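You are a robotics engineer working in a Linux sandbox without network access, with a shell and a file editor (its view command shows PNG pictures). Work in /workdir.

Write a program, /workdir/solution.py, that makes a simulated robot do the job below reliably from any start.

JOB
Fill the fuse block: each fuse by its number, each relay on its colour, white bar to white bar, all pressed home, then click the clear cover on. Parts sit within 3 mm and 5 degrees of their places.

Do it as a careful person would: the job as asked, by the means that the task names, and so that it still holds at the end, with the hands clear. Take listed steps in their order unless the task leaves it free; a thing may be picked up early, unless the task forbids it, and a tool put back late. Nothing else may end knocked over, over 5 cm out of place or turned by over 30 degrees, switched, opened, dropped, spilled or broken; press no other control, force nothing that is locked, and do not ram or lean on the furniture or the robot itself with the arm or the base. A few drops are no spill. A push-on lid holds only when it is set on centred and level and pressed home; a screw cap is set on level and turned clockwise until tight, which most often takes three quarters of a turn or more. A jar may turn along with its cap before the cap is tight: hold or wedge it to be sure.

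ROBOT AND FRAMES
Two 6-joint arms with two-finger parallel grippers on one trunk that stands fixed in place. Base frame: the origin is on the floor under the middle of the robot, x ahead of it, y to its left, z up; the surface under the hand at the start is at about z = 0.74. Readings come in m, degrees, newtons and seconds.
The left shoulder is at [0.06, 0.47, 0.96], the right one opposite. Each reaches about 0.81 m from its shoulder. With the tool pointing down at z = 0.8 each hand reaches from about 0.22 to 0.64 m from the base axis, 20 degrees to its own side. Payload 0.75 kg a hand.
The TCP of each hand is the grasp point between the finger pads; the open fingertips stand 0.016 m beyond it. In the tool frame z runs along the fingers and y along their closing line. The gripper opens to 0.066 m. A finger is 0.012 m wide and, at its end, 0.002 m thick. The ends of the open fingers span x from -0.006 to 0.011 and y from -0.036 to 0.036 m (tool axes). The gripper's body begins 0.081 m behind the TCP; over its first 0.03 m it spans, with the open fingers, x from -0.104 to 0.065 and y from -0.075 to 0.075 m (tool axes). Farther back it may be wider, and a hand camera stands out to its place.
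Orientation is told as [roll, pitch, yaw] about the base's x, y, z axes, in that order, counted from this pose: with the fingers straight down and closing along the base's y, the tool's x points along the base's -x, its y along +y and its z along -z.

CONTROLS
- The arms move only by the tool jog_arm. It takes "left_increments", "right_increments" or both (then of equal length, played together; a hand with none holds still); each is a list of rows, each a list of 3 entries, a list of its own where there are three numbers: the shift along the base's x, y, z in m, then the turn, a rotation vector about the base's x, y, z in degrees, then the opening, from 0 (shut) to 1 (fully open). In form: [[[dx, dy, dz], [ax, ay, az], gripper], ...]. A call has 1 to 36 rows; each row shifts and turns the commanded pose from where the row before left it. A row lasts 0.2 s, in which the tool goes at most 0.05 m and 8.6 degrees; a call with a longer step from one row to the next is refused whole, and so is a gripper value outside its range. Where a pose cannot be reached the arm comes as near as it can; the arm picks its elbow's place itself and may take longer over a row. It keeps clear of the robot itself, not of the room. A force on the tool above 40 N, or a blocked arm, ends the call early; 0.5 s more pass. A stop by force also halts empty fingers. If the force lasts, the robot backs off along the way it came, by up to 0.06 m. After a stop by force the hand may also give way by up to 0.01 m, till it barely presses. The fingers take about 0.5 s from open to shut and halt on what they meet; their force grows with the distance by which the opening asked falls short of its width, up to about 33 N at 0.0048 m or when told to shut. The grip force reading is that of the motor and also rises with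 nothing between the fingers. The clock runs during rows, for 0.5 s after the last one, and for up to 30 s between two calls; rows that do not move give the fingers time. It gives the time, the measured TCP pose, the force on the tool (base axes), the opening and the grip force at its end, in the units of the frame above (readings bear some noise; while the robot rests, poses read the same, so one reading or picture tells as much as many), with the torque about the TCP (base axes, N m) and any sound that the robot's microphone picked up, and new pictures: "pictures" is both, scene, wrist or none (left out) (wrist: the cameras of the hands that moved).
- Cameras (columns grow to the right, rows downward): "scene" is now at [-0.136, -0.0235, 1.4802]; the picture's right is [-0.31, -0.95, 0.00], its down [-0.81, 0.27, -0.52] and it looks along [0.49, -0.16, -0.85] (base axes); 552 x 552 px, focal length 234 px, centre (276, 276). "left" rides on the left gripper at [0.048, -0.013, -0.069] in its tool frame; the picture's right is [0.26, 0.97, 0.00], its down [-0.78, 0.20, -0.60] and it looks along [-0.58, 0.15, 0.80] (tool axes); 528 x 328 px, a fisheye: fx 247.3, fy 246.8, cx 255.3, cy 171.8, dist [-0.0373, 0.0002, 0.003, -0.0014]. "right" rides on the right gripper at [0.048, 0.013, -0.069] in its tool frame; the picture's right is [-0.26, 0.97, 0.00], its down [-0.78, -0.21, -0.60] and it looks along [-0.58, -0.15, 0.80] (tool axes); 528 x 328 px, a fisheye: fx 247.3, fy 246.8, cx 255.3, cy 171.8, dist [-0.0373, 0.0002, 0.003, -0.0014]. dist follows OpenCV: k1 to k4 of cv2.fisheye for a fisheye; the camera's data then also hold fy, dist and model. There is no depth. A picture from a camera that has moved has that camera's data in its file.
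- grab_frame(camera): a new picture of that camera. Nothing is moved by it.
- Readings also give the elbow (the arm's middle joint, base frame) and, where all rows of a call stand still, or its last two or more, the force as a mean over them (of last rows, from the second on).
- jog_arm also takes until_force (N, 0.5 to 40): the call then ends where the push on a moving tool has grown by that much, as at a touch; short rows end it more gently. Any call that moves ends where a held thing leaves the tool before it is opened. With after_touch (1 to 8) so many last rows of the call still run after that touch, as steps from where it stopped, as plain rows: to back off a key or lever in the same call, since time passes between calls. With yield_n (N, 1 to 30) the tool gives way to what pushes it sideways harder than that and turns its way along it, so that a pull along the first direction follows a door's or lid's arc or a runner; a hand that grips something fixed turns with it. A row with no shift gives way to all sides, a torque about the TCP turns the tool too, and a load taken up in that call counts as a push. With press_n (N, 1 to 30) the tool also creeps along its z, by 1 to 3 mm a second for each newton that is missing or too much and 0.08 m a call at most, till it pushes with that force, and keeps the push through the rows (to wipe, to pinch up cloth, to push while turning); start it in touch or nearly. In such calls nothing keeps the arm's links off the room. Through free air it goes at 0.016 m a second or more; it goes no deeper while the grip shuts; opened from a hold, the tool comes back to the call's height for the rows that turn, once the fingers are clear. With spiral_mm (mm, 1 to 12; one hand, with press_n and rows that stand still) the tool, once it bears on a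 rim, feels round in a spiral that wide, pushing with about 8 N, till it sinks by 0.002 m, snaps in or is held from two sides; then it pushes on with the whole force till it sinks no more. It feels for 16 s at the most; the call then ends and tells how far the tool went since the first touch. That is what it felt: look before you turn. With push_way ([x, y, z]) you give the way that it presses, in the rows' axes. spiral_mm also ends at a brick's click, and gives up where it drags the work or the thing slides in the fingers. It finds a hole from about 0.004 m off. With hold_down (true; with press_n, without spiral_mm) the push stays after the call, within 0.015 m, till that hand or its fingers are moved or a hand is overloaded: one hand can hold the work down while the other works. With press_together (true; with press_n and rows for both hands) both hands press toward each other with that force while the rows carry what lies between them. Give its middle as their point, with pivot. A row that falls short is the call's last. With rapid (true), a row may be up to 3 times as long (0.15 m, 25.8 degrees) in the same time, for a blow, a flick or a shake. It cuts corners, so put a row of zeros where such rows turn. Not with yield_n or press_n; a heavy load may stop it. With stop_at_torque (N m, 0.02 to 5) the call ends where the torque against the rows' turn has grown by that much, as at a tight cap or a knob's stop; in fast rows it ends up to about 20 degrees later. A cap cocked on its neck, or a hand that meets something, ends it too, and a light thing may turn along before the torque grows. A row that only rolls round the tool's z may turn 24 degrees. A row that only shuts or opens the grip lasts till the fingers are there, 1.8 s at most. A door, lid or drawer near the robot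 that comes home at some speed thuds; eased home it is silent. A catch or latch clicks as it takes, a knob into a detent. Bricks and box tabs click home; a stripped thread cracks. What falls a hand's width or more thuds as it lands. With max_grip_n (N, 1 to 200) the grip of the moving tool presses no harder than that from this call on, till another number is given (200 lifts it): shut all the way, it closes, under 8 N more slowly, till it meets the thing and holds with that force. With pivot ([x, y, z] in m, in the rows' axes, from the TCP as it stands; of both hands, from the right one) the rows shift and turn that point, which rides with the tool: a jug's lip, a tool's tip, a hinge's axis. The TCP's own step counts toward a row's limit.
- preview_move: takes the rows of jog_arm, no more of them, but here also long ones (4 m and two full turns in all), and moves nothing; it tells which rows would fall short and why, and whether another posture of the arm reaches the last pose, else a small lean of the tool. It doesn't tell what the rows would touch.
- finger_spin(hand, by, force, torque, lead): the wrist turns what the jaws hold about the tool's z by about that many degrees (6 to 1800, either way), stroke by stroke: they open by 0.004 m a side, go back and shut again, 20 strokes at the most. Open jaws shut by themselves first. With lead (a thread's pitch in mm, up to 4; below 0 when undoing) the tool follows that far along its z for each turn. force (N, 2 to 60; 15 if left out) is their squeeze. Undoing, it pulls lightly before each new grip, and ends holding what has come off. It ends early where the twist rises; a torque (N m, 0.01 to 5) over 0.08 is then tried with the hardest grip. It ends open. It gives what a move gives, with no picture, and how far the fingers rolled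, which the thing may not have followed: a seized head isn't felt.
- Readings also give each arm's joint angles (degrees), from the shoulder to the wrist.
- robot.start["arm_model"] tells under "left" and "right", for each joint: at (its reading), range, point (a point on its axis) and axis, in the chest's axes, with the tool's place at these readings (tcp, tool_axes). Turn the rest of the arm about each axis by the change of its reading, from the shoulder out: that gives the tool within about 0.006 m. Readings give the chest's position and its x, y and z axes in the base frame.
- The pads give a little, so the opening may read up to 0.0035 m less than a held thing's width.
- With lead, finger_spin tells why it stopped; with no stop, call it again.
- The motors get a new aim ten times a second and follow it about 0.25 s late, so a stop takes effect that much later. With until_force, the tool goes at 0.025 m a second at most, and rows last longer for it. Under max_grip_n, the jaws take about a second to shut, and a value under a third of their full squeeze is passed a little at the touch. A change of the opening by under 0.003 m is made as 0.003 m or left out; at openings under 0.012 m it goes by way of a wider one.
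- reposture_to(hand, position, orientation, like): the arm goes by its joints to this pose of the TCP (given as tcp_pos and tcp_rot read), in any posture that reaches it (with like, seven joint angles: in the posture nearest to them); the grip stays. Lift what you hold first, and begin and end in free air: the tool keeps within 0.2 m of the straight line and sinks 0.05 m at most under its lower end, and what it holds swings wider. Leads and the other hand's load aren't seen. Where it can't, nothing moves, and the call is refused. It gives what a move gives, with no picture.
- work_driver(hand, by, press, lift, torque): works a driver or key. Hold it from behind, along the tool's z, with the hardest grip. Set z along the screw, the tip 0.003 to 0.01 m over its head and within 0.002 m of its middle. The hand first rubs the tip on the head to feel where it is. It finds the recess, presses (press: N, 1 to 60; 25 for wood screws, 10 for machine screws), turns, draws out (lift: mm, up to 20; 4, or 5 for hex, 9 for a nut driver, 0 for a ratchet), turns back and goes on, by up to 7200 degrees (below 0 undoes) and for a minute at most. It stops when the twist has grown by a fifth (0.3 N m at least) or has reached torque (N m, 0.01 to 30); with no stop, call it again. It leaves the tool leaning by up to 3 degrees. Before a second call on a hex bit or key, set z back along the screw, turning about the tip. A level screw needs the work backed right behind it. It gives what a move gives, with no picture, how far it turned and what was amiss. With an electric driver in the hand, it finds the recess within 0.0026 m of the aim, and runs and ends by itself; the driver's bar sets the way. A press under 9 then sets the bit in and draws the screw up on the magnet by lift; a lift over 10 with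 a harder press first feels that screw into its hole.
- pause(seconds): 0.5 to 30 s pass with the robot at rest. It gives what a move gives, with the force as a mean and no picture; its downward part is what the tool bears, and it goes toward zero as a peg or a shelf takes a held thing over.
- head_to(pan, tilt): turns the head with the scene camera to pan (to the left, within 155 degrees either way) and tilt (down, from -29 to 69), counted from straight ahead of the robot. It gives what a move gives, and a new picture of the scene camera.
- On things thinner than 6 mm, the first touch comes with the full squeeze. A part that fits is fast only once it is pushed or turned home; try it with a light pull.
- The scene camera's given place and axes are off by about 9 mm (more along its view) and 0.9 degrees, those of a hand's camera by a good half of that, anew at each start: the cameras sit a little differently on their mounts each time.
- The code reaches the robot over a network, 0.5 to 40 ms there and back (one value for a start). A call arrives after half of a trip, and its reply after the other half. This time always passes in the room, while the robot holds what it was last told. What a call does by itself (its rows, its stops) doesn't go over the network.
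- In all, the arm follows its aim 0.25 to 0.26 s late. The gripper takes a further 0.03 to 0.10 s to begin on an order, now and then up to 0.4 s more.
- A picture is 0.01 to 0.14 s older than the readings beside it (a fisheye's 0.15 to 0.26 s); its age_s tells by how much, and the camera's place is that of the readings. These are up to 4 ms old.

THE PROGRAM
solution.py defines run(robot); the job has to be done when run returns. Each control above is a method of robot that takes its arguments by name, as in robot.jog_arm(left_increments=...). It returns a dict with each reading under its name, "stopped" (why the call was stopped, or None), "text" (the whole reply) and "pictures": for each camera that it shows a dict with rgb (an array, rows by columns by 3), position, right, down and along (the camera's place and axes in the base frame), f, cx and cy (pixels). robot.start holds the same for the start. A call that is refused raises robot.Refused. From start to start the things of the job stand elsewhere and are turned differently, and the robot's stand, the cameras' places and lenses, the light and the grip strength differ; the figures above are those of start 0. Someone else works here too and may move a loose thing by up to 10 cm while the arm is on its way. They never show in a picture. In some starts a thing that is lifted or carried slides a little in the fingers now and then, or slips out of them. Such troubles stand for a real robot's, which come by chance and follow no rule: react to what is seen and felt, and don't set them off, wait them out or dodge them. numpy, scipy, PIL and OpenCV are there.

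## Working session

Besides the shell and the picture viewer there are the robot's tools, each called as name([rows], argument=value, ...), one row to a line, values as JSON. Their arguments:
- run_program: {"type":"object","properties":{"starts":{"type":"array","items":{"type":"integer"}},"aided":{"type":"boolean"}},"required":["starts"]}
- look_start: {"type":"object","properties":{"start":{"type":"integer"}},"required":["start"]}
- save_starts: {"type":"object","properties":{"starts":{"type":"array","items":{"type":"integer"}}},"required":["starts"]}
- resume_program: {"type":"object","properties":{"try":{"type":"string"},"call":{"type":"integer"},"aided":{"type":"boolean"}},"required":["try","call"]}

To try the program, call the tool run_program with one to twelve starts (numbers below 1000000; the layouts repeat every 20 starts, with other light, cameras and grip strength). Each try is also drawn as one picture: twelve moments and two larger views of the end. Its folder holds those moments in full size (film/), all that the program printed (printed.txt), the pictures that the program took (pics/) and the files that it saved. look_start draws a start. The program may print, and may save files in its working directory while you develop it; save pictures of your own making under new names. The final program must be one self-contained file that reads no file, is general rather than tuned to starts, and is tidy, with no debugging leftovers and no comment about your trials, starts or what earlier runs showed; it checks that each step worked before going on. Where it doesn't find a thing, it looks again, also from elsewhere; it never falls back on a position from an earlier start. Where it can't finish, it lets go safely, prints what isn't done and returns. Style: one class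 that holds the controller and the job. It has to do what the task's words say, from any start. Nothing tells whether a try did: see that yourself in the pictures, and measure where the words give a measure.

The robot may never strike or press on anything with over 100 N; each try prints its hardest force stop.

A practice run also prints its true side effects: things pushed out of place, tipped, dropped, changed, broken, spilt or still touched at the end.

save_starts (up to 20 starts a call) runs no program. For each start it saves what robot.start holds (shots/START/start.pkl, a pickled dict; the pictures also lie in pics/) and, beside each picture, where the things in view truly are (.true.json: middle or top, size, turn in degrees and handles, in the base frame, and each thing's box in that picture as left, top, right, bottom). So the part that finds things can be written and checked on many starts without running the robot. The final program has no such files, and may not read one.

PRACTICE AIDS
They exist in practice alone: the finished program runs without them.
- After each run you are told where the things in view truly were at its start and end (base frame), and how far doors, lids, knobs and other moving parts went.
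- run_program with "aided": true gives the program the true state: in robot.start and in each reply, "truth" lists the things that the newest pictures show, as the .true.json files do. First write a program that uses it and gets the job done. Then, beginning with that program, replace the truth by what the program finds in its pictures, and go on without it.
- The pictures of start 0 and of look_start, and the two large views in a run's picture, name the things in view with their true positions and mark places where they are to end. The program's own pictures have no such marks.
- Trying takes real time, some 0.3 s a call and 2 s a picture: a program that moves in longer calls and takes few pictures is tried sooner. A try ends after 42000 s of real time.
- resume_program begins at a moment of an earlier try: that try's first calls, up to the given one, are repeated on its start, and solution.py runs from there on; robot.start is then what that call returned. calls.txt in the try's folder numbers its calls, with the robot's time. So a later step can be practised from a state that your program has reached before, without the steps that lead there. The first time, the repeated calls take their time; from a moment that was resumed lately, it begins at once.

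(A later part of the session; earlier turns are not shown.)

run_program(starts=[204,205,207,208,209,210,211,212,213,214,215,216])

```text
start 204: the program ran to its end; ended at 1233 s after 779 calls; force stops 0; side effects: none; picture: runs/042_start204/film.png
truly, at the start (base frame, m): fuse block middle [0.349, -0.161, 0.769], turned -89.0 degrees; blue cube relay middle [0.457, 0.167, 0.761], turned 44.0 degrees; grey cube relay middle [0.473, -0.044, 0.754], turned -2.0 degrees; green cube relay middle [0.376, 0.211, 0.754], turned 132.0 degrees; brown cube relay middle [0.428, 0.012, 0.766], turned 3.0 degrees; thirty amp fuse middle [0.291, 0.119, 0.771], turned -89.0 degrees; twenty amp fuse middle [0.292, 0.057, 0.771], turned -89.0 degrees; fifty amp fuse middle [0.293, 0.026, 0.771], turned -89.0 degrees; sixty amp fuse middle [0.272, 0.225, 0.744], turned 98.0 degrees; twenty amp fuse middle [0.294, -0.005, 0.771], turned -89.0 degrees; forty amp fuse middle [0.292, 0.088, 0.771], turned -89.0 degrees; clear fuse cover middle [0.348, -0.413, 0.784], turned 84.0 degrees; blue work board middle [0.345, -0.161, 0.753], turned -89.0 degrees; sponge middle [0.515, 0.09, 0.756]; lithium cell middle [0.502, -0.15, 0.749], turned -78.0 degrees; multimeter knob middle [0.541, -0.25, 0.776], turned to 0.0 degrees (shut 0.0, open 120.0)
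truly, at the end (base frame, m): fuse block middle [0.348, -0.162, 0.769], turned -89.0 degrees; blue cube relay middle [0.377, -0.093, 0.794], turned -89.0 degrees; grey cube relay middle [0.378, -0.139, 0.794], turned -89.0 degrees; green cube relay middle [0.379, -0.183, 0.794], turned -88.0 degrees; brown cube relay middle [0.379, -0.228, 0.794], turned -89.0 degrees; thirty amp fuse middle [0.335, -0.087, 0.791], turned 91.0 degrees; twenty amp fuse middle [0.337, -0.207, 0.791], turned 91.0 degrees; fifty amp fuse middle [0.336, -0.147, 0.791], turned -89.0 degrees; sixty amp fuse middle [0.336, -0.177, 0.791], turned 91.0 degrees; twenty amp fuse middle [0.335, -0.117, 0.791], turned -89.0 degrees; forty amp fuse middle [0.337, -0.237, 0.791], turned 91.0 degrees; clear fuse cover middle [0.356, -0.161, 0.804], turned 91.0 degrees; red test probe middle [0.5, -0.36, 0.745], turned -90.0 degrees; black test probe middle [0.524, -0.36, 0.745], turned -90.0 degrees; usb hub middle [0.515, 0.49, 0.749], turned -90.0 degrees; multimeter knob middle [0.541, -0.25, 0.776], turned to 0.0 degrees (shut 0.0, open 120.0)
truly, parts that move: multimeter knob turns from 0 (shut) to 120 (open) degrees: 0 at the start, 0 to 0 on the way, 0 at the end
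The block is filled and covered.

start 205: the program ran to its end; ended at 5023 s after 2340 calls; force stops 0; side effects: none; picture: runs/042_start205/film.png
truly, at the start (base frame, m): fuse block middle [0.349, -0.31, 0.769], turned -90.0 degrees; blue cube relay middle [0.411, 0.043, 0.763], turned 90.0 degrees; grey cube relay middle [0.461, -0.166, 0.754], turned 115.0 degrees; green cube relay middle [0.437, 0.085, 0.754], turned -53.0 degrees; brown cube relay middle [0.391, -0.102, 0.772], turned -180.0 degrees; thirty amp fuse middle [0.296, -0.029, 0.771], turned -90.0 degrees; twenty amp fuse middle [0.296, -0.091, 0.771], turned -90.0 degrees; fifty amp fuse middle [0.297, -0.122, 0.771], turned -90.0 degrees; sixty amp fuse middle [0.317, 0.078, 0.744], turned 137.0 degrees; twenty amp fuse middle [0.297, -0.153, 0.771], turned -90.0 degrees; forty amp fuse middle [0.296, -0.06, 0.771], turned -90.0 degrees; clear fuse cover middle [0.346, -0.547, 0.784], turned -90.0 degrees; sponge middle [0.515, -0.06, 0.756]; blue work board middle [0.345, -0.31, 0.753], turned -90.0 degrees; multimeter knob middle [0.541, -0.4, 0.776], turned to 0.0 degrees (shut 0.0, open 120.0); red test probe middle [0.5, -0.51, 0.745], turned -90.0 degrees
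truly, at the end (base frame, m): fuse block middle [0.349, -0.31, 0.769], turned -90.0 degrees; blue cube relay middle [0.378, -0.243, 0.794], turned -90.0 degrees; grey cube relay middle [0.378, -0.288, 0.794], turned -89.0 degrees; green cube relay middle [0.378, -0.333, 0.794], turned -90.0 degrees; brown cube relay middle [0.379, -0.378, 0.794], turned -90.0 degrees; thirty amp fuse middle [0.336, -0.235, 0.791], turned -90.0 degrees; twenty amp fuse middle [0.336, -0.265, 0.791], turned -90.0 degrees; fifty amp fuse middle [0.336, -0.295, 0.791], turned -90.0 degrees; sixty amp fuse middle [0.336, -0.325, 0.791], turned 90.0 degrees; twenty amp fuse middle [0.336, -0.355, 0.791], turned -90.0 degrees; forty amp fuse middle [0.337, -0.385, 0.791], turned -90.0 degrees; clear fuse cover middle [0.346, -0.547, 0.784], turned -90.0 degrees; blue work board middle [0.345, -0.31, 0.753], turned -90.0 degrees; memory stick middle [0.515, 0.368, 0.775], turned -90.0 degrees; multimeter knob middle [0.541, -0.4, 0.776], turned to 0.0 degrees (shut 0.0, open 120.0); lithium cell middle [0.502, -0.3, 0.749], turned -78.0 degrees
truly, parts that move: multimeter knob turns from 0 (shut) to 120 (open) degrees: 0 at the start, 0 to 0 on the way, 0 at the end
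Setback: the fingers did not shut on the right thing.
Setback: the fingers did not shut on the right thing.
The grey relay does not look seated.
The brown relay does not look seated.
Setback: the grey relay is not where it was.
Setback: the brown relay is not where it was.
Setback: not found: grey relay, brown relay.
Setback: not found: grey relay, brown relay.
Setback: not found: grey relay, brown relay.
Setback: not found: grey relay, brown relay.
Setback: the grey relay is not where it was.
Setback: not found: grey relay, brown relay.
Setback: not found: grey relay, brown relay.
Setback: not found: grey relay, brown relay.
Setback: not found: grey relay, brown relay.
Setback: not found: grey relay, brown relay.
Setback: not found: grey relay, brown relay.
Setback: not found: grey relay, brown relay.
Setback: not found: grey relay, brown relay.
Setback: not found: grey relay, brown relay.
Setback: not found: grey relay, brown relay.
Setback: not found: grey relay, brown relay.
Setback: not found: grey relay, brown relay.
Setback: not found: grey relay, brown relay.
Setback: not found: grey relay, brown relay.
Setback: not found: grey relay, brown relay.
Setback: not found: grey relay, brown relay.
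Setback: not found: grey relay, brown relay.
Setback: not found: grey relay, brown relay.
Setback: not found: grey relay, brown relay.
Setback: not found: grey relay, brown relay.
Setback: the grey relay is not where it was.
Not in place: grey relay, brown relay, cover

start 207: the program ran to its end; ended at 1451 s after 920 calls; force stops 0; side effects: none; picture: runs/042_start207/film.png
truly, at the start (base frame, m): fuse block middle [0.346, -0.125, 0.769], turned -91.0 degrees; blue cube relay middle [0.392, 0.133, 0.772], turned -91.0 degrees; grey cube relay middle [0.484, -0.024, 0.754], turned 8.0 degrees; green cube relay middle [0.463, 0.187, 0.759], turned 11.0 degrees; brown cube relay middle [0.391, 0.083, 0.772], turned 179.0 degrees; thirty amp fuse middle [0.298, 0.157, 0.771], turned -91.0 degrees; twenty amp fuse middle [0.297, 0.095, 0.771], turned -91.0 degrees; fifty amp fuse middle [0.297, 0.064, 0.771], turned -91.0 degrees; sixty amp fuse middle [0.337, 0.202, 0.756], turned -71.0 degrees; twenty amp fuse middle [0.296, 0.033, 0.771], turned -91.0 degrees; forty amp fuse middle [0.298, 0.126, 0.771], turned -91.0 degrees; clear fuse cover middle [0.339, -0.361, 0.784], turned -91.0 degrees; blue work board middle [0.342, -0.124, 0.753], turned -91.0 degrees; lithium cell middle [0.502, -0.15, 0.749], turned -78.0 degrees; lithium cell middle [0.555, -0.118, 0.749], turned 8.0 degrees; multimeter knob middle [0.541, -0.25, 0.776], turned to 0.0 degrees (shut 0.0, open 120.0)
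truly, at the end (base frame, m): fuse block middle [0.346, -0.125, 0.769], turned -91.0 degrees; blue cube relay middle [0.376, -0.058, 0.794], turned -91.0 degrees; grey cube relay middle [0.376, -0.103, 0.794], turned -90.0 degrees; green cube relay middle [0.375, -0.148, 0.794], turned -91.0 degrees; brown cube relay middle [0.374, -0.193, 0.794], turned -91.0 degrees; thirty amp fuse middle [0.334, -0.05, 0.791], turned -91.0 degrees; twenty amp fuse middle [0.334, -0.08, 0.791], turned -91.0 degrees; fifty amp fuse middle [0.334, -0.11, 0.791], turned 89.0 degrees; sixty amp fuse middle [0.333, -0.14, 0.791], turned 89.0 degrees; twenty amp fuse middle [0.333, -0.17, 0.791], turned -91.0 degrees; forty amp fuse middle [0.332, -0.2, 0.791], turned -91.0 degrees; clear fuse cover middle [0.354, -0.125, 0.804], turned -91.0 degrees; red test probe middle [0.5, -0.36, 0.745], turned -90.0 degrees; black test probe middle [0.524, -0.36, 0.745], turned -90.0 degrees; multimeter knob middle [0.541, -0.25, 0.776], turned to 0.0 degrees (shut 0.0, open 120.0); usb hub middle [0.515, 0.49, 0.749], turned -90.0 degrees
truly, parts that move: multimeter knob turns from 0 (shut) to 120 (open) degrees: 0 at the start, 0 to 0 on the way, 0 at the end
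The block is filled and covered.

start 208: the program ran to its end; ended at 855 s after 556 calls; force stops 0; side effects: none; picture: runs/042_start208/film.png
truly, at the start (base frame, m): fuse block middle [0.287, -0.245, 0.769], turned -91.0 degrees; blue cube relay middle [0.334, 0.012, 0.772], turned -91.0 degrees; grey cube relay middle [0.428, -0.084, 0.754], turned -38.0 degrees; green cube relay middle [0.349, 0.157, 0.754], turned 73.0 degrees; brown cube relay middle [0.333, -0.038, 0.772], turned 179.0 degrees; thirty amp fuse middle [0.267, 0.101, 0.756], turned 89.0 degrees; twenty amp fuse middle [0.239, -0.025, 0.771], turned -91.0 degrees; fifty amp fuse middle [0.239, -0.056, 0.771], turned -91.0 degrees; sixty amp fuse middle [0.241, 0.068, 0.771], turned -91.0 degrees; twenty amp fuse middle [0.238, -0.087, 0.771], turned -91.0 degrees; forty amp fuse middle [0.24, 0.006, 0.771], turned -91.0 degrees; clear fuse cover middle [0.278, -0.482, 0.784], turned -91.0 degrees; sponge middle [0.465, -0.01, 0.756]; multimeter knob middle [0.491, -0.35, 0.776], turned to 0.0 degrees (shut 0.0, open 120.0); lithium cell middle [0.452, -0.25, 0.749], turned -78.0 degrees; multimeter middle [0.505, -0.355, 0.754], turned -90.0 degrees
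truly, at the end (base frame, m): fuse block middle [0.286, -0.245, 0.769], turned -91.0 degrees; blue cube relay middle [0.317, -0.179, 0.794], turned -92.0 degrees; grey cube relay middle [0.317, -0.224, 0.794], turned -91.0 degrees; green cube relay middle [0.316, -0.269, 0.794], turned -91.0 degrees; brown cube relay middle [0.314, -0.314, 0.794], turned -91.0 degrees; thirty amp fuse middle [0.275, -0.17, 0.791], turned 89.0 degrees; twenty amp fuse middle [0.273, -0.29, 0.791], turned -91.0 degrees; fifty amp fuse middle [0.274, -0.23, 0.791], turned -91.0 degrees; sixty amp fuse middle [0.274, -0.26, 0.791], turned -91.0 degrees; twenty amp fuse middle [0.275, -0.2, 0.791], turned -91.0 degrees; forty amp fuse middle [0.272, -0.32, 0.791], turned -91.0 degrees; clear fuse cover middle [0.294, -0.246, 0.804], turned 89.0 degrees; memory stick middle [0.465, 0.418, 0.775], turned -90.0 degrees; multimeter knob middle [0.491, -0.35, 0.776], turned to 0.0 degrees (shut 0.0, open 120.0); red test probe middle [0.45, -0.46, 0.745], turned -90.0 degrees; usb hub middle [0.465, 0.39, 0.749], turned -90.0 degrees
truly, parts that move: multimeter knob turns from 0 (shut) to 120 (open) degrees: 0 at the start, 0 to 0 on the way, 0 at the end
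The block is filled and covered.

start 209: the program ran to its end; ended at 1089 s after 682 calls; force stops 0; side effects: none; picture: runs/042_start209/film.png
truly, at the start (base frame, m): fuse block middle [0.296, -0.159, 0.769], turned -90.0 degrees; blue cube relay middle [0.378, 0.135, 0.766], turned -25.0 degrees; grey cube relay middle [0.385, -0.016, 0.766], turned -10.0 degrees; green cube relay middle [0.36, 0.203, 0.754], turned -158.0 degrees; brown cube relay middle [0.381, 0.045, 0.766], turned -112.0 degrees; thirty amp fuse middle [0.325, 0.28, 0.744], turned 8.0 degrees; twenty amp fuse middle [0.246, 0.06, 0.771], turned -90.0 degrees; fifty amp fuse middle [0.246, 0.029, 0.771], turned -90.0 degrees; sixty amp fuse middle [0.247, 0.153, 0.771], turned -90.0 degrees; twenty amp fuse middle [0.246, -0.002, 0.771], turned -90.0 degrees; forty amp fuse middle [0.246, 0.091, 0.771], turned -90.0 degrees; clear fuse cover middle [0.29, -0.396, 0.784], turned -90.0 degrees; blue work board middle [0.292, -0.159, 0.753], turned -90.0 degrees; lithium cell middle [0.452, -0.15, 0.749], turned -78.0 degrees; multimeter knob middle [0.491, -0.25, 0.776], turned to 0.0 degrees (shut 0.0, open 120.0); lithium cell middle [0.505, -0.118, 0.749], turned 8.0 degrees
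truly, at the end (base frame, m): fuse block middle [0.296, -0.16, 0.769], turned -91.0 degrees; blue cube relay middle [0.326, -0.093, 0.794], turned -90.0 degrees; grey cube relay middle [0.326, -0.137, 0.794], turned -90.0 degrees; green cube relay middle [0.326, -0.182, 0.794], turned -90.0 degrees; brown cube relay middle [0.325, -0.227, 0.793], turned -91.0 degrees; thirty amp fuse middle [0.284, -0.085, 0.791], turned 89.0 degrees; twenty amp fuse middle [0.284, -0.115, 0.791], turned 89.0 degrees; fifty amp fuse middle [0.284, -0.145, 0.791], turned 89.0 degrees; sixty amp fuse middle [0.283, -0.175, 0.791], turned -91.0 degrees; twenty amp fuse middle [0.283, -0.205, 0.791], turned -91.0 degrees; forty amp fuse middle [0.283, -0.235, 0.791], turned 89.0 degrees; clear fuse cover middle [0.304, -0.16, 0.804], turned -91.0 degrees; red test probe middle [0.45, -0.36, 0.745], turned -90.0 degrees; black test probe middle [0.474, -0.36, 0.745], turned -90.0 degrees; multimeter knob middle [0.491, -0.25, 0.776], turned to 0.0 degrees (shut 0.0, open 120.0); usb hub middle [0.465, 0.49, 0.749], turned -90.0 degrees
truly, parts that move: multimeter knob turns from 0 (shut) to 120 (open) degrees: 0 at the start, 0 to 0 on the way, 0 at the end
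The block is filled and covered.

start 210: the program ran to its end; ended at 1101 s after 698 calls; force stops 0; side effects: none; picture: runs/042_start210/film.png
truly, at the start (base frame, m): fuse block middle [0.352, -0.14, 0.769], turned -90.0 degrees; blue cube relay middle [0.442, 0.168, 0.766], turned 25.0 degrees; grey cube relay middle [0.394, 0.018, 0.772], turned -90.0 degrees; green cube relay middle [0.386, 0.248, 0.754], turned 22.0 degrees; brown cube relay middle [0.435, 0.05, 0.766], turned 15.0 degrees; thirty amp fuse middle [0.3, 0.141, 0.771], turned -90.0 degrees; twenty amp fuse middle [0.3, 0.079, 0.771], turned -90.0 degrees; fifty amp fuse middle [0.3, 0.048, 0.771], turned -90.0 degrees; sixty amp fuse middle [0.268, 0.269, 0.744], turned -79.0 degrees; twenty amp fuse middle [0.3, 0.017, 0.771], turned -90.0 degrees; forty amp fuse middle [0.3, 0.11, 0.771], turned -90.0 degrees; clear fuse cover middle [0.348, -0.377, 0.784], turned -90.0 degrees; sponge middle [0.515, 0.09, 0.756]; spliced wire with shrink sleeve middle [0.522, -0.025, 0.743], turned -76.0 degrees; blue work board middle [0.348, -0.14, 0.753], turned -90.0 degrees; scrap basin middle [0.645, 0.26, 0.791], turned -90.0 degrees
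truly, at the end (base frame, m): fuse block middle [0.352, -0.14, 0.769], turned -90.0 degrees; blue cube relay middle [0.382, -0.073, 0.794], turned -90.0 degrees; grey cube relay middle [0.382, -0.118, 0.794], turned -90.0 degrees; green cube relay middle [0.382, -0.163, 0.794], turned -90.0 degrees; brown cube relay middle [0.382, -0.208, 0.794], turned -91.0 degrees; thirty amp fuse middle [0.34, -0.065, 0.791], turned 90.0 degrees; twenty amp fuse middle [0.34, -0.095, 0.791], turned -90.0 degrees; fifty amp fuse middle [0.34, -0.125, 0.791], turned 90.0 degrees; sixty amp fuse middle [0.34, -0.155, 0.791], turned 90.0 degrees; twenty amp fuse middle [0.34, -0.185, 0.791], turned -90.0 degrees; forty amp fuse middle [0.339, -0.215, 0.791], turned 90.0 degrees; clear fuse cover middle [0.36, -0.14, 0.804], turned -90.0 degrees; red test probe middle [0.5, -0.36, 0.745], turned -90.0 degrees; black test probe middle [0.524, -0.36, 0.745], turned -90.0 degrees; multimeter knob middle [0.541, -0.25, 0.776], turned to 0.0 degrees (shut 0.0, open 120.0); usb hub middle [0.515, 0.49, 0.749], turned -90.0 degrees
truly, parts that move: multimeter knob turns from 0 (shut) to 120 (open) degrees: 0 at the start, 0 to 0 on the way, 0 at the end
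The block is filled and covered.

start 211: the program ran to its end; ended at 1321 s after 870 calls; force stops 0; side effects: none; picture: runs/042_start211/film.png
truly, at the start (base frame, m): fuse block middle [0.34, -0.121, 0.769], turned -89.0 degrees; blue cube relay middle [0.377, 0.138, 0.772], turned -89.0 degrees; grey cube relay middle [0.478, -0.02, 0.754], turned -118.0 degrees; green cube relay middle [0.426, 0.253, 0.758], turned 80.0 degrees; brown cube relay middle [0.378, 0.088, 0.772], turned -179.0 degrees; thirty amp fuse middle [0.283, 0.159, 0.771], turned -89.0 degrees; twenty amp fuse middle [0.284, 0.097, 0.771], turned -89.0 degrees; fifty amp fuse middle [0.284, 0.066, 0.771], turned -89.0 degrees; sixty amp fuse middle [0.307, 0.226, 0.756], turned 57.0 degrees; twenty amp fuse middle [0.285, 0.035, 0.771], turned -89.0 degrees; forty amp fuse middle [0.283, 0.128, 0.771], turned -89.0 degrees; clear fuse cover middle [0.34, -0.358, 0.784], turned -89.0 degrees; blue work board middle [0.336, -0.121, 0.753], turned -89.0 degrees; sponge middle [0.515, 0.09, 0.756]; lithium cell middle [0.502, -0.15, 0.749], turned -78.0 degrees; multimeter knob middle [0.541, -0.25, 0.776], turned to 0.0 degrees (shut 0.0, open 120.0)
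truly, at the end (base frame, m): fuse block middle [0.339, -0.122, 0.769], turned -89.0 degrees; blue cube relay middle [0.368, -0.054, 0.794], turned -89.0 degrees; grey cube relay middle [0.369, -0.099, 0.794], turned -88.0 degrees; green cube relay middle [0.37, -0.144, 0.794], turned -89.0 degrees; brown cube relay middle [0.371, -0.189, 0.794], turned -89.0 degrees; thirty amp fuse middle [0.326, -0.047, 0.791], turned 91.0 degrees; twenty amp fuse middle [0.326, -0.077, 0.791], turned 91.0 degrees; fifty amp fuse middle [0.327, -0.107, 0.791], turned -89.0 degrees; sixty amp fuse middle [0.327, -0.137, 0.791], turned 91.0 degrees; twenty amp fuse middle [0.328, -0.167, 0.791], turned -89.0 degrees; forty amp fuse middle [0.328, -0.197, 0.791], turned 91.0 degrees; clear fuse cover middle [0.347, -0.122, 0.804], turned -89.0 degrees; red test probe middle [0.5, -0.36, 0.745], turned -90.0 degrees; black test probe middle [0.524, -0.36, 0.745], turned -90.0 degrees; multimeter knob middle [0.541, -0.25, 0.776], turned to 0.0 degrees (shut 0.0, open 120.0); usb hub middle [0.515, 0.49, 0.749], turned -90.0 degrees
truly, parts that move: multimeter knob turns from 0 (shut) to 120 (open) degrees: 0 at the start, 0 to 0 on the way, 0 at the end
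The block is filled and covered.

start 212: the program ran to its end; ended at 1352 s after 834 calls; force stops 0; side effects: none; picture: runs/042_start212/film.png
truly, at the start (base frame, m): fuse block middle [0.408, -0.259, 0.769], turned 97.0 degrees; blue cube relay middle [0.428, 0.038, 0.772], turned -89.0 degrees; grey cube relay middle [0.538, -0.134, 0.754], turned -121.0 degrees; green cube relay middle [0.476, 0.119, 0.766], turned 56.0 degrees; brown cube relay middle [0.474, -0.013, 0.766], turned -28.0 degrees; thirty amp fuse middle [0.334, 0.059, 0.771], turned -89.0 degrees; twenty amp fuse middle [0.335, -0.003, 0.771], turned -89.0 degrees; fifty amp fuse middle [0.335, -0.034, 0.771], turned -89.0 degrees; sixty amp fuse middle [0.351, 0.133, 0.751], turned 88.0 degrees; twenty amp fuse middle [0.336, -0.065, 0.771], turned -89.0 degrees; forty amp fuse middle [0.334, 0.028, 0.771], turned -89.0 degrees; clear fuse cover middle [0.392, -0.502, 0.784], turned 92.0 degrees; sponge middle [0.565, -0.01, 0.756]; blue work board middle [0.386, -0.221, 0.753], turned -89.0 degrees; lithium cell middle [0.552, -0.25, 0.749], turned -78.0 degrees; spliced wire with shrink sleeve middle [0.572, -0.125, 0.743], turned -76.0 degrees
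truly, at the end (base frame, m): fuse block middle [0.407, -0.259, 0.769], turned 97.0 degrees; blue cube relay middle [0.386, -0.33, 0.794], turned 97.0 degrees; grey cube relay middle [0.38, -0.285, 0.794], turned 97.0 degrees; green cube relay middle [0.374, -0.241, 0.794], turned 97.0 degrees; brown cube relay middle [0.369, -0.196, 0.794], turned 98.0 degrees; thirty amp fuse middle [0.429, -0.332, 0.791], turned -83.0 degrees; twenty amp fuse middle [0.425, -0.302, 0.791], turned -83.0 degrees; fifty amp fuse middle [0.421, -0.272, 0.791], turned -83.0 degrees; sixty amp fuse middle [0.417, -0.243, 0.791], turned 97.0 degrees; twenty amp fuse middle [0.413, -0.213, 0.791], turned -83.0 degrees; forty amp fuse middle [0.409, -0.183, 0.791], turned 97.0 degrees; clear fuse cover middle [0.399, -0.26, 0.804], turned -82.0 degrees; blue work board middle [0.386, -0.221, 0.753], turned -89.0 degrees; red test probe middle [0.55, -0.46, 0.745], turned -90.0 degrees; multimeter knob middle [0.591, -0.35, 0.776], turned to 0.0 degrees (shut 0.0, open 120.0); memory stick middle [0.565, 0.418, 0.775], turned -90.0 degrees
truly, parts that move: multimeter knob turns from 0 (shut) to 120 (open) degrees: 0 at the start, 0 to 0 on the way, 0 at the end
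Setback: the blue fuse is not where it was.
Setback: something lies where the blue relay was to be laid down.
Setback: the fingers did not shut on the right thing.
The block is filled and covered.

start 213: the program ran to its end; ended at 3686 s after 2006 calls; force stops 2, the hardest at 42 N; side effects: none; picture: runs/042_start213/film.png
truly, at the start (base frame, m): fuse block middle [0.43, -0.132, 0.769], turned -78.0 degrees; blue cube relay middle [0.442, 0.149, 0.772], turned -90.0 degrees; grey cube relay middle [0.524, 0.068, 0.754], turned -63.0 degrees; green cube relay middle [0.513, 0.238, 0.761], turned -22.0 degrees; brown cube relay middle [0.442, 0.1, 0.772], turned 180.0 degrees; thirty amp fuse middle [0.349, 0.173, 0.771], turned -90.0 degrees; twenty amp fuse middle [0.389, 0.101, 0.756], turned 76.0 degrees; fifty amp fuse middle [0.393, 0.031, 0.756], turned 64.0 degrees; sixty amp fuse middle [0.349, 0.204, 0.771], turned -90.0 degrees; twenty amp fuse middle [0.348, 0.049, 0.771], turned -90.0 degrees; forty amp fuse middle [0.348, 0.142, 0.771], turned -90.0 degrees; clear fuse cover middle [0.406, -0.396, 0.784], turned -81.0 degrees; blue work board middle [0.395, -0.108, 0.753], turned -90.0 degrees; lithium cell middle [0.552, -0.1, 0.749], turned -78.0 degrees; multimeter knob middle [0.591, -0.2, 0.776], turned to 0.0 degrees (shut 0.0, open 120.0); multimeter middle [0.605, -0.205, 0.754], turned -90.0 degrees
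truly, at the end (base frame, m): fuse block middle [0.43, -0.133, 0.769], turned -78.0 degrees; blue cube relay middle [0.444, -0.06, 0.794], turned -77.0 degrees; grey cube relay middle [0.454, -0.104, 0.794], turned -77.0 degrees; green cube relay middle [0.464, -0.148, 0.794], turned -78.0 degrees; brown cube relay middle [0.473, -0.192, 0.794], turned -77.0 degrees; thirty amp fuse middle [0.402, -0.062, 0.791], turned -78.0 degrees; twenty amp fuse middle [0.427, -0.179, 0.791], turned 102.0 degrees; fifty amp fuse middle [0.414, -0.121, 0.791], turned 102.0 degrees; sixty amp fuse middle [0.421, -0.15, 0.791], turned 102.0 degrees; twenty amp fuse middle [0.408, -0.091, 0.791], turned 102.0 degrees; forty amp fuse middle [0.434, -0.208, 0.791], turned 102.0 degrees; clear fuse cover middle [0.406, -0.397, 0.784], turned -81.0 degrees; red test probe middle [0.55, -0.31, 0.745], turned -90.0 degrees; black test probe middle [0.574, -0.31, 0.745], turned -90.0 degrees; memory stick middle [0.565, 0.568, 0.775], turned -90.0 degrees; multimeter knob middle [0.591, -0.2, 0.776], turned to 0.0 degrees (shut 0.0, open 120.0)
truly, parts that move: multimeter knob turns from 0 (shut) to 120 (open) degrees: 0 at the start, 0 to 0 on the way, 0 at the end
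The orange fuse does not look seated.
The grey relay does not look seated.
The brown relay does not look seated.
Setback: the grey relay is not where it was.
Setback: the brown relay is not where it was.
Setback: not found: grey relay, brown relay.
Setback: not found: grey relay, brown relay.
Setback: the fingers met something on their way.
Setback: the brown relay is not where it was.
Setback: not found: brown relay.
Setback: not found: brown relay.
Setback: the brown relay cannot be grasped as it lies.
Setback: the brown relay is not where it was.
Setback: not found: brown relay.
Setback: the brown relay is not where it was.
Setback: not found: brown relay.
Setback: not found: brown relay.
Setback: the brown relay is not where it was.
Setback: not found: brown relay.
Setback: the brown relay is not where it was.
Setback: not found: brown relay.
Setback: the brown relay is not where it was.
Setback: not found: brown relay.
Setback: not found: brown relay.
Setback: the brown relay is not where it was.
Setback: not found: brown relay.
Setback: not found: brown relay.
Setback: the brown relay is not where it was.
Setback: not found: brown relay.
Setback: not found: brown relay.
Setback: the brown relay is not where it was.
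Setback: not found: brown relay.
Setback: not found: brown relay.
Not in place: brown relay, cover

start 214: the program ran to its end; ended at 1285 s after 824 calls; force stops 0; side effects: none; picture: runs/042_start214/film.png
truly, at the start (base frame, m): fuse block middle [0.352, -0.14, 0.769], turned -90.0 degrees; blue cube relay middle [0.394, 0.118, 0.772], turned -90.0 degrees; grey cube relay middle [0.449, 0.012, 0.766], turned -12.0 degrees; green cube relay middle [0.404, 0.23, 0.759], turned 121.0 degrees; brown cube relay middle [0.394, 0.068, 0.772], turned 180.0 degrees; thirty amp fuse middle [0.295, 0.204, 0.756], turned 3.0 degrees; twenty amp fuse middle [0.3, 0.079, 0.771], turned -90.0 degrees; fifty amp fuse middle [0.3, 0.048, 0.771], turned -90.0 degrees; sixty amp fuse middle [0.258, 0.279, 0.744], turned 13.0 degrees; twenty amp fuse middle [0.3, 0.017, 0.771], turned -90.0 degrees; forty amp fuse middle [0.3, 0.11, 0.771], turned -90.0 degrees; clear fuse cover middle [0.348, -0.377, 0.784], turned -90.0 degrees; blue work board middle [0.348, -0.14, 0.753], turned -90.0 degrees; sponge middle [0.515, 0.09, 0.756]; lithium cell middle [0.502, -0.15, 0.749], turned -78.0 degrees; spliced wire with shrink sleeve middle [0.522, -0.025, 0.743], turned -76.0 degrees
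truly, at the end (base frame, m): fuse block middle [0.352, -0.141, 0.769], turned -90.0 degrees; blue cube relay middle [0.382, -0.073, 0.794], turned -90.0 degrees; grey cube relay middle [0.382, -0.118, 0.794], turned -91.0 degrees; green cube relay middle [0.381, -0.163, 0.794], turned -90.0 degrees; brown cube relay middle [0.382, -0.208, 0.794], turned -90.0 degrees; thirty amp fuse middle [0.339, -0.066, 0.791], turned 90.0 degrees; twenty amp fuse middle [0.339, -0.096, 0.791], turned -90.0 degrees; fifty amp fuse middle [0.339, -0.126, 0.791], turned 90.0 degrees; sixty amp fuse middle [0.339, -0.156, 0.791], turned 90.0 degrees; twenty amp fuse middle [0.339, -0.186, 0.791], turned -90.0 degrees; forty amp fuse middle [0.339, -0.216, 0.791], turned -90.0 degrees; clear fuse cover middle [0.36, -0.141, 0.804], turned -90.0 degrees; red test probe middle [0.5, -0.36, 0.745], turned -90.0 degrees; black test probe middle [0.524, -0.36, 0.745], turned -90.0 degrees; multimeter knob middle [0.541, -0.25, 0.776], turned to 0.0 degrees (shut 0.0, open 120.0); usb hub middle [0.515, 0.49, 0.749], turned -90.0 degrees
truly, parts that move: multimeter knob turns from 0 (shut) to 120 (open) degrees: 0 at the start, 0 to 0 on the way, 0 at the end
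The block is filled and covered.

start 215: the program ran to its end; ended at 1170 s after 774 calls; force stops 0; side effects: none; picture: runs/042_start215/film.png
truly, at the start (base frame, m): fuse block middle [0.338, -0.159, 0.769], turned -89.0 degrees; blue cube relay middle [0.376, 0.1, 0.772], turned -89.0 degrees; grey cube relay middle [0.378, 0.0, 0.772], turned -89.0 degrees; green cube relay middle [0.43, 0.245, 0.754], turned 127.0 degrees; brown cube relay middle [0.377, 0.05, 0.772], turned -179.0 degrees; thirty amp fuse middle [0.261, 0.234, 0.744], turned 175.0 degrees; twenty amp fuse middle [0.283, 0.059, 0.771], turned -89.0 degrees; fifty amp fuse middle [0.283, 0.028, 0.771], turned -89.0 degrees; sixty amp fuse middle [0.282, 0.152, 0.771], turned -89.0 degrees; twenty amp fuse middle [0.306, -0.034, 0.756], turned -1.0 degrees; forty amp fuse middle [0.282, 0.09, 0.771], turned -89.0 degrees; clear fuse cover middle [0.361, -0.393, 0.784], turned -116.0 degrees; blue work board middle [0.334, -0.159, 0.753], turned -89.0 degrees; sponge middle [0.515, 0.09, 0.756]; lithium cell middle [0.502, -0.15, 0.749], turned -78.0 degrees; multimeter knob middle [0.541, -0.25, 0.776], turned to 0.0 degrees (shut 0.0, open 120.0)
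truly, at the end (base frame, m): fuse block middle [0.338, -0.159, 0.769], turned -89.0 degrees; blue cube relay middle [0.367, -0.091, 0.794], turned -89.0 degrees; grey cube relay middle [0.368, -0.136, 0.794], turned -89.0 degrees; green cube relay middle [0.368, -0.181, 0.794], turned -89.0 degrees; brown cube relay middle [0.369, -0.226, 0.794], turned -90.0 degrees; thirty amp fuse middle [0.325, -0.084, 0.791], turned 91.0 degrees; twenty amp fuse middle [0.325, -0.114, 0.791], turned -89.0 degrees; fifty amp fuse middle [0.325, -0.144, 0.791], turned -89.0 degrees; sixty amp fuse middle [0.326, -0.174, 0.791], turned 91.0 degrees; twenty amp fuse middle [0.326, -0.204, 0.791], turned 91.0 degrees; forty amp fuse middle [0.327, -0.234, 0.791], turned 91.0 degrees; clear fuse cover middle [0.346, -0.159, 0.804], turned -89.0 degrees; red test probe middle [0.5, -0.36, 0.745], turned -90.0 degrees; black test probe middle [0.524, -0.36, 0.745], turned -90.0 degrees; multimeter knob middle [0.541, -0.25, 0.776], turned to 0.0 degrees (shut 0.0, open 120.0); usb hub middle [0.515, 0.49, 0.749], turned -90.0 degrees
truly, parts that move: multimeter knob turns from 0 (shut) to 120 (open) degrees: 0 at the start, 0 to 0 on the way, 0 at the end
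The block is filled and covered.

start 216: the program ran to its end; ended at 1313 s after 838 calls; force stops 0; side effects: none; picture: runs/042_start216/film.png
truly, at the start (base frame, m): fuse block middle [0.351, -0.143, 0.769], turned -90.0 degrees; blue cube relay middle [0.393, 0.115, 0.772], turned -90.0 degrees; grey cube relay middle [0.393, 0.015, 0.772], turned -90.0 degrees; green cube relay middle [0.464, 0.181, 0.758], turned 2.0 degrees; brown cube relay middle [0.393, 0.065, 0.772], turned -180.0 degrees; thirty amp fuse middle [0.328, 0.204, 0.755], turned 93.0 degrees; twenty amp fuse middle [0.299, 0.076, 0.771], turned -90.0 degrees; fifty amp fuse middle [0.299, 0.045, 0.771], turned -90.0 degrees; sixty amp fuse middle [0.29, 0.207, 0.753], turned 92.0 degrees; twenty amp fuse middle [0.299, 0.014, 0.771], turned -90.0 degrees; forty amp fuse middle [0.339, 0.134, 0.756], turned 3.0 degrees; clear fuse cover middle [0.348, -0.38, 0.784], turned -90.0 degrees; blue work board middle [0.347, -0.143, 0.753], turned -90.0 degrees; lithium cell middle [0.502, -0.15, 0.749], turned -78.0 degrees; multimeter knob middle [0.541, -0.25, 0.776], turned to 0.0 degrees (shut 0.0, open 120.0); sponge middle [0.515, 0.09, 0.756]
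truly, at the end (base frame, m): fuse block middle [0.351, -0.144, 0.769], turned -90.0 degrees; blue cube relay middle [0.381, -0.076, 0.793], turned -90.0 degrees; grey cube relay middle [0.381, -0.121, 0.794], turned -90.0 degrees; green cube relay middle [0.381, -0.166, 0.794], turned -90.0 degrees; brown cube relay middle [0.381, -0.211, 0.794], turned -90.0 degrees; thirty amp fuse middle [0.339, -0.069, 0.791], turned 90.0 degrees; twenty amp fuse middle [0.339, -0.189, 0.791], turned -90.0 degrees; fifty amp fuse middle [0.339, -0.129, 0.791], turned 90.0 degrees; sixty amp fuse middle [0.339, -0.159, 0.791], turned 90.0 degrees; twenty amp fuse middle [0.339, -0.099, 0.791], turned -90.0 degrees; forty amp fuse middle [0.339, -0.219, 0.791], turned 90.0 degrees; clear fuse cover middle [0.359, -0.144, 0.804], turned -90.0 degrees; red test probe middle [0.5, -0.36, 0.745], turned -90.0 degrees; black test probe middle [0.524, -0.36, 0.745], turned -90.0 degrees; multimeter knob middle [0.541, -0.25, 0.776], turned to 0.0 degrees (shut 0.0, open 120.0); usb hub middle [0.515, 0.49, 0.749], turned -90.0 degrees
truly, parts that move: multimeter knob turns from 0 (shut) to 120 (open) degrees: 0 at the start, 0 to 0 on the way, 0 at the end
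The block is filled and covered.
```

```bash
cd /workdir; for r in 205 213; do ls runs/042_start$r/pics | grep png | awk -F_ '{printf "%s%s ", $1, substr($2,1,1)}' | cut -c1-900; echo; done; sed -n 1,140p src/3_vision.py
```

```text
000l 000r 000s 003s 005r 008r 011r 014r 016r 019r 021r 025l 028l 030l 033l 035l 038l 041l 044l 050r 065r 067r 070r 091r 1005s 1007r 1009r 1011r 1013r 1015r 1017r 1019r 1022l 1024l 1026l 1028l 1030l 1032l 1034l 1036l 1039r 1042r 1044r 1046r 1048r 104r 1050r 1052r 1054r 1057l 1059l 1061l 1063l 1065l 1067l 1069l 1071l 1075s 1077r 1079r 107r 1081r 1084r 1086r 1088r 1090r 1093l 1095l 1097l 1099l 109r 1101l 1103l 1105l 1107l 1110r 1112r 1114r 1117r 1119r 1121r 1123r 1125r 1128l 1130l 1132l 1134l 1136l 1138l 1140l 1142l 1146s 1148r 1150r 1152r 1154r 1156r 1158r 1160r 1163l 1165l 1167l 1169l 1171l 1173l 1175l 1177l 1180r 1182r 1184r 1186r 1188r 1191r 1193r 1195r 1198l 1200l 1202l 1204l 1206l 1208l 1210l 1212l 1216s 1218r 1220r 1222r 1224r 1226r 1228r 1230r 1233l 1235l 1237l 1239l 1241l 1243l 1245l 1247l 1250r 1252r 1254r 1256r 1258r 1260r 1262r 1265r 1268l 126r 1270l 1272l 1274l 1276l 1278l 1280

000l 000r 000s 003s 005r 008r 010r 013r 015r 018r 020r 024l 027l 029l 032l 035l 038l 040l 043l 046l 063l 066l 082l 084l 087l 089l 1001r 1003r 1005r 1007r 1009r 102l 1030r 1032r 1034r 1037r 1039r 1041r 1045r 1047r 1049r 104l 1051r 1053r 1055r 1061s 1063r 1065r 1067r 1069r 106l 1071r 1073r 1075r 1078l 1080l 1082l 1084l 1086l 1088l 1090l 1092l 1096r 1098r 1100r 1102r 1104r 1106r 1108r 110r 1110r 1113l 1115l 1117l 1119l 1121l 1123l 1125l 1127l 112r 1131s 1133r 1135r 1137r 1139r 1141r 1143r 1145r 1148l 114r 1150l 1152l 1154l 1156l 1158l 1160l 1162l 1165r 1167r 1170r 1172r 1192r 1194r 1196r 1198r 1200r 1202r 1204r 1219r 1221r 1224r 1226r 1227r 1229r 1231r 1239s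 1241r 1243r 1245r 1247r 1249r 1251r 1253r 1256l 1258l 1260l 1262l 1264l 1266l 1268l 1270l 1273r 1275r 1277r 1279r 1281r 1284r 1286r 1288r 128r 1291l 1293l 1295l 1297l 1299l 1301l 1303l 1305l 1309s 130r 1311r 1313r 1315r 1317r 1319r 1321

# ------------------------------------------------------------------------------------------------------------ pictures

def make_view(picture, hand=None, width=None):
    eye = pose(squared_up(np.array([picture[k] for k in ('right', 'down', 'along')], float).T), picture['position'])
    rgb = np.ascontiguousarray(picture['rgb'])
    view = Record(hand=hand, rgb=rgb, eye=eye, gains=1, maps={}, clear=np.ones(rgb.shape[:2], np.uint8),
                  focal=np.array([picture['f'], picture.get('fy', picture['f'])]),
                  centre=np.array([picture['cx'], picture['cy']]),
                  dist=picture['dist'] if picture.get('model') == 'fisheye' else None)
    if hand:
        view.q, view.width = joints(hand, eye @ inverse(camera_mount(hand))), width
        mask_fingers(view, camera_mount(hand))
    return view


def project(view, P):
    """The pixels of points given in the camera's frame."""
    radius = length(P[..., :2]) + 1e-12
    off_axis = np.minimum(np.arctan2(radius, P[..., 2]), 1.5)
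    bent = np.tan(off_axis) if view.dist is None else off_axis * np.polyval([*view.dist[::-1], 1], off_axis ** 2)
    return (P[..., :2] * (bent / radius)[..., None] * view.focal + view.centre).astype(np.float32)


def sight(view, points):
    return project(view, carry(inverse(view.eye), points))


def sample(image, pixels):
    flat = pixels.reshape(-1, 2).astype(np.float32)
    rows = np.concatenate([flat, np.zeros((-len(flat) % 256, 2), np.float32)]).reshape(-1, 256, 2)
    out = cv2.remap(image, rows, None, cv2.INTER_LINEAR).reshape(-1, *image.shape[2:])
    return out[:len(flat)].reshape(*pixels.shape[:-1], *image.shape[2:])


def mask_fingers(view, mount):
    """Marks as clear what lies within the lens' circle and beside the fingers."""
    view.clear[:] = 0
    cv2.circle(view.clear[2:-2], (int(view.centre[0]), int(view.centre[1])), 252, 1, -1)
    for depths in ((0, 20), (20, 40), (40, 60), (60, 85)):
        for side, points in zip((-1, 1), finger_points(view.width, depths)):
            if depths[0] >= 40:
                points = np.vstack([points, points + [.012, side * .008, 0]])
            hull = cv2.convexHull(np.round(project(view, carry(inverse(mount), points))).astype(np.int32))
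            cv2.fillConvexPoly(view.clear, hull, 0)
            cv2.polylines(view.clear, [hull], True, 0, 7)


def colour_cell(rgb):
    top = rgb.max(-1) + 12
    first, second = (((rgb[..., k] - rgb[..., k + 1]) / top * 63 + 64).astype(np.int32) for k in (0, 1))
    return (np.log(top / 12) * 5).astype(np.int32) * 128 ** 2 + first * 128 + second


def colour_density(rgb):
    """How a paint spreads over the colour cells under shade, gloss and grain."""
    shade, gloss = np.meshgrid(np.arange(-1.7, .55, .02), np.arange(0, 1, .02))
    weight = (np.exp(-(shade / .4) ** 2) + .25 * np.exp(-(shade / 1.3) ** 2)) * (np.exp(-gloss / .22) + .02)
    lit = np.maximum(np.add(rgb, 4) * np.exp(shade[..., None] * [.88, 1, 1.1]) - 4, 0)
    white = (gloss * np.exp(np.minimum(shade, 0)))[..., None] * [200, 196, 186]
    cells = colour_cell(np.minimum((lit ** 2.2 + white ** 2.2) ** (1 / 2.2), 255))
    layers = np.bincount(cells.ravel(), weight.ravel() / weight.sum(), 16 * 128 ** 2).astype(np.float32)
    return np.array([cv2.GaussianBlur(layer, (0, 0), blur) + .2 * cv2.GaussianBlur(layer, (0, 0), 2.5 * blur)
                     for layer, blur in zip(layers.reshape(16, 128, 128), 1.2 + 9 * np.exp(-np.arange(.5, 16) / 5))])


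def colour_tables():
    paints = {name: np.mean([colour_density(c) for c in tones], 0) for name, tones in PAINT.items()}
    paints['brown'] *= .6
    ground = sum(colour_density(c) * GROUND.count(c) for c in set(GROUND)) / len(GROUND)
    rest = ground + .1 * sum(paints.values()) + 3e-6
    return {name: (255 * d / (.9 * d + rest)).astype(np.uint8).ravel() for name, d in paints.items()}


COLOUR_TABLES = colour_tables()


def colour_gains(views, board):
    """Gains for a camera's red, green and blue that make the board round the racks look its usual blue."""
    points, tints = carry(board, lattice(range(-330, -120, 8), (-88, -10, 0, 10, 84), [0]).reshape(-1, 3) * MM), []
    for view in views:
        pixels, eye = sight(view, points), view.eye[:3, 3]
        seen = (sample(view.clear, pixels) > 0) & ~hidden(points, eye, moved(board, RACKS) + [BASE_PLATE])
        level = np.log(sample(view.rgb, pixels)[seen & (length(points - eye) < .3)] + 4.)
        tints += list(level - level[:, 1:2])
    return np.exp(np.clip(BOARD_TINT - np.median(tints, 0), -.12, .12)) if len(tints) > 30 else 1


def likeness(view, colour, pixels):
    """How likely the pixels are to show this paint, from 0 to 1."""
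    if not view.maps:
        cells = colour_cell(cv2.GaussianBlur(np.minimum(view.rgb * view.gains, 255).astype(np.float32), (0, 0), .7))
        view.maps = {name: table[cells] for name, table in COLOUR_TABLES.items()}
    return sample(view.maps[colour], pixels) / np.float32(255)


def slopes(view, lines, span):
    """The change of colour over a span of samples along each line, against the line's brightness."""
    rgb = sample(view.rgb, lines).astype(np.float32)
    return length(rgb[..., span:, :] - rgb[..., :-span, :]) / (rgb.max((-1, -2))[..., None] + 25)


def across(view, R, p, edges, offsets, screens=()):
    """Lines of pixels across the edges of a body at several poses (R, p), running outward.

    With them go the number of faces that show at each edge, whether the line is in sight, and how far a small twist
    of the body moves the edge along its line.
    """
    ray = edges.at - (view.eye[:3, 3] - p)[:, None] @ R
    faces = ((ray * edges.first).sum(-1) < 0).astype(int) + ((ray * edges.second).sum(-1) < 0)
    out = unit(np.cross(edges.along, ray))
    out *= np.where((out * (edges.first + edges.second)).sum(-1, keepdims=True) < 0, -1, 1)
    pixel, back = length(ray)[..., None] / view.focal[0], R.transpose(0, 2, 1)
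    points = edges.at @ back + p[:, None]
    middle = sight(view, points)
    lines = middle[:, :, None] + (sight(view, points + out * pixel @ back) - middle)[:, :, None] * offsets[:, None]
    seen = sample(view.clear, lines) * ~hidden(points, view.eye[:3, 3], screens)[..., None]
    return Record(pixels=lines, faces=faces, seen=seen, ray=ray,
                  moves=np.concatenate([out, np.cross(edges.at, out)], -1) / pixel)


def peak_of(strength, offsets, reach):
    """The height and the place of the highest peak on each line, near ones preferred."""
    best = (strength * (1 - .4 * (offsets / reach) ** 2)).argmax(-1)[..., None]
    top = np.take_along_axis(strength, best, -1)
    near = np.maximum(strength - .45 * top, 0) * (np.abs(offsets - offsets[best]) < 2.1)
    return top[..., 0], (near * offsets).sum(-1) / (near.sum(-1) + 1e-9)


def trace(view, T, edges, reach, screens, by_hue):
    """Finds edges of known colours near their places: their moves and offsets, and how many were in sight."""
    offsets = np.arange(-reach - 1.5, reach + 1.51, .5)
    lines = across(view, T[None, :3, :3], T[None, :3, 3], edges, offsets, screens)
    use = ((lines.faces[0] == 1) | (edges.first == edges.second).all(1)) & (lines.seen[0, :, len(offsets) // 2] > 0)
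    if not use.any():
        return np.zeros((0, 6)), np.zeros(0), 0
    pixels, seen, step = lines.pixels[0, use], lines.seen[0, use], edges.step[use]
    aside = unit(pixels[:, -1:] - pixels[:, :1])[..., ::-1] * [1, -1]
    level = np.log(sum(sample(view.rgb, pixels + k * aside) / 3 for k in (-1, 0, 1)) + 15)
    change = level[:, :-4] - level[:, 4:]
    if by_hue:
```

```bash
cd /workdir && python3 - <<'E'
import glob,cv2,numpy as np,os
rows=[]
for r in ('205','213'):
    d=f'/workdir/runs/042_start{r}/pics/'
    fs=sorted(glob.glob(d+'*.png'),key=lambda f:int(os.path.basename(f).split('_')[0]))
    names=[os.path.basename(f)[:-4] for f in fs]
    sc=[n for n in names if n.endswith('scene')]
    print(r,sc[:5])
    k=names.index(sc[2]); print([n.replace('_right','r').replace('_left','l') for n in names[k-30:k]])
E
```

```text
205 ['000_scene', '003_scene', '703_scene', '774_scene', '845_scene']
['583l', '586l', '602l', '604l', '606l', '608l', '622l', '623l', '625l', '628r', '630r', '632r', '644r', '646r', '663r', '665r', '667r', '670r', '672r', '674r', '677r', '679r', '681r', '683r', '687r', '689r', '691r', '693r', '695r', '697r']
213 ['000_scene', '003_scene', '1061_scene', '1131_scene', '1239_scene']
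['932l', '934l', '948l', '949l', '951l', '954r', '956r', '958r', '971r', '973r', '995r', '997r', '999r', '1001r', '1003r', '1005r', '1007r', '1009r', '1030r', '1032r', '1034r', '1037r', '1039r', '1041r', '1045r', '1047r', '1049r', '1051r', '1053r', '1055r']
```

```bash
cd /workdir && python3 - <<'E'
import glob,cv2,numpy as np,os
def im(r,n): return cv2.putText(cv2.imread(f'/workdir/runs/042_start{r}/pics/{n:03d}_right.png'),f'{r}:{n}',(5,20),0,.7,(255,255,255),2)
cv2.imwrite('/workdir/v/m42.png',np.vstack([np.hstack([im(205,n) for n in (5,663,667)]),np.hstack([im(213,n) for n in (5,995,999)])]))
E
```

```text
(no output)
```

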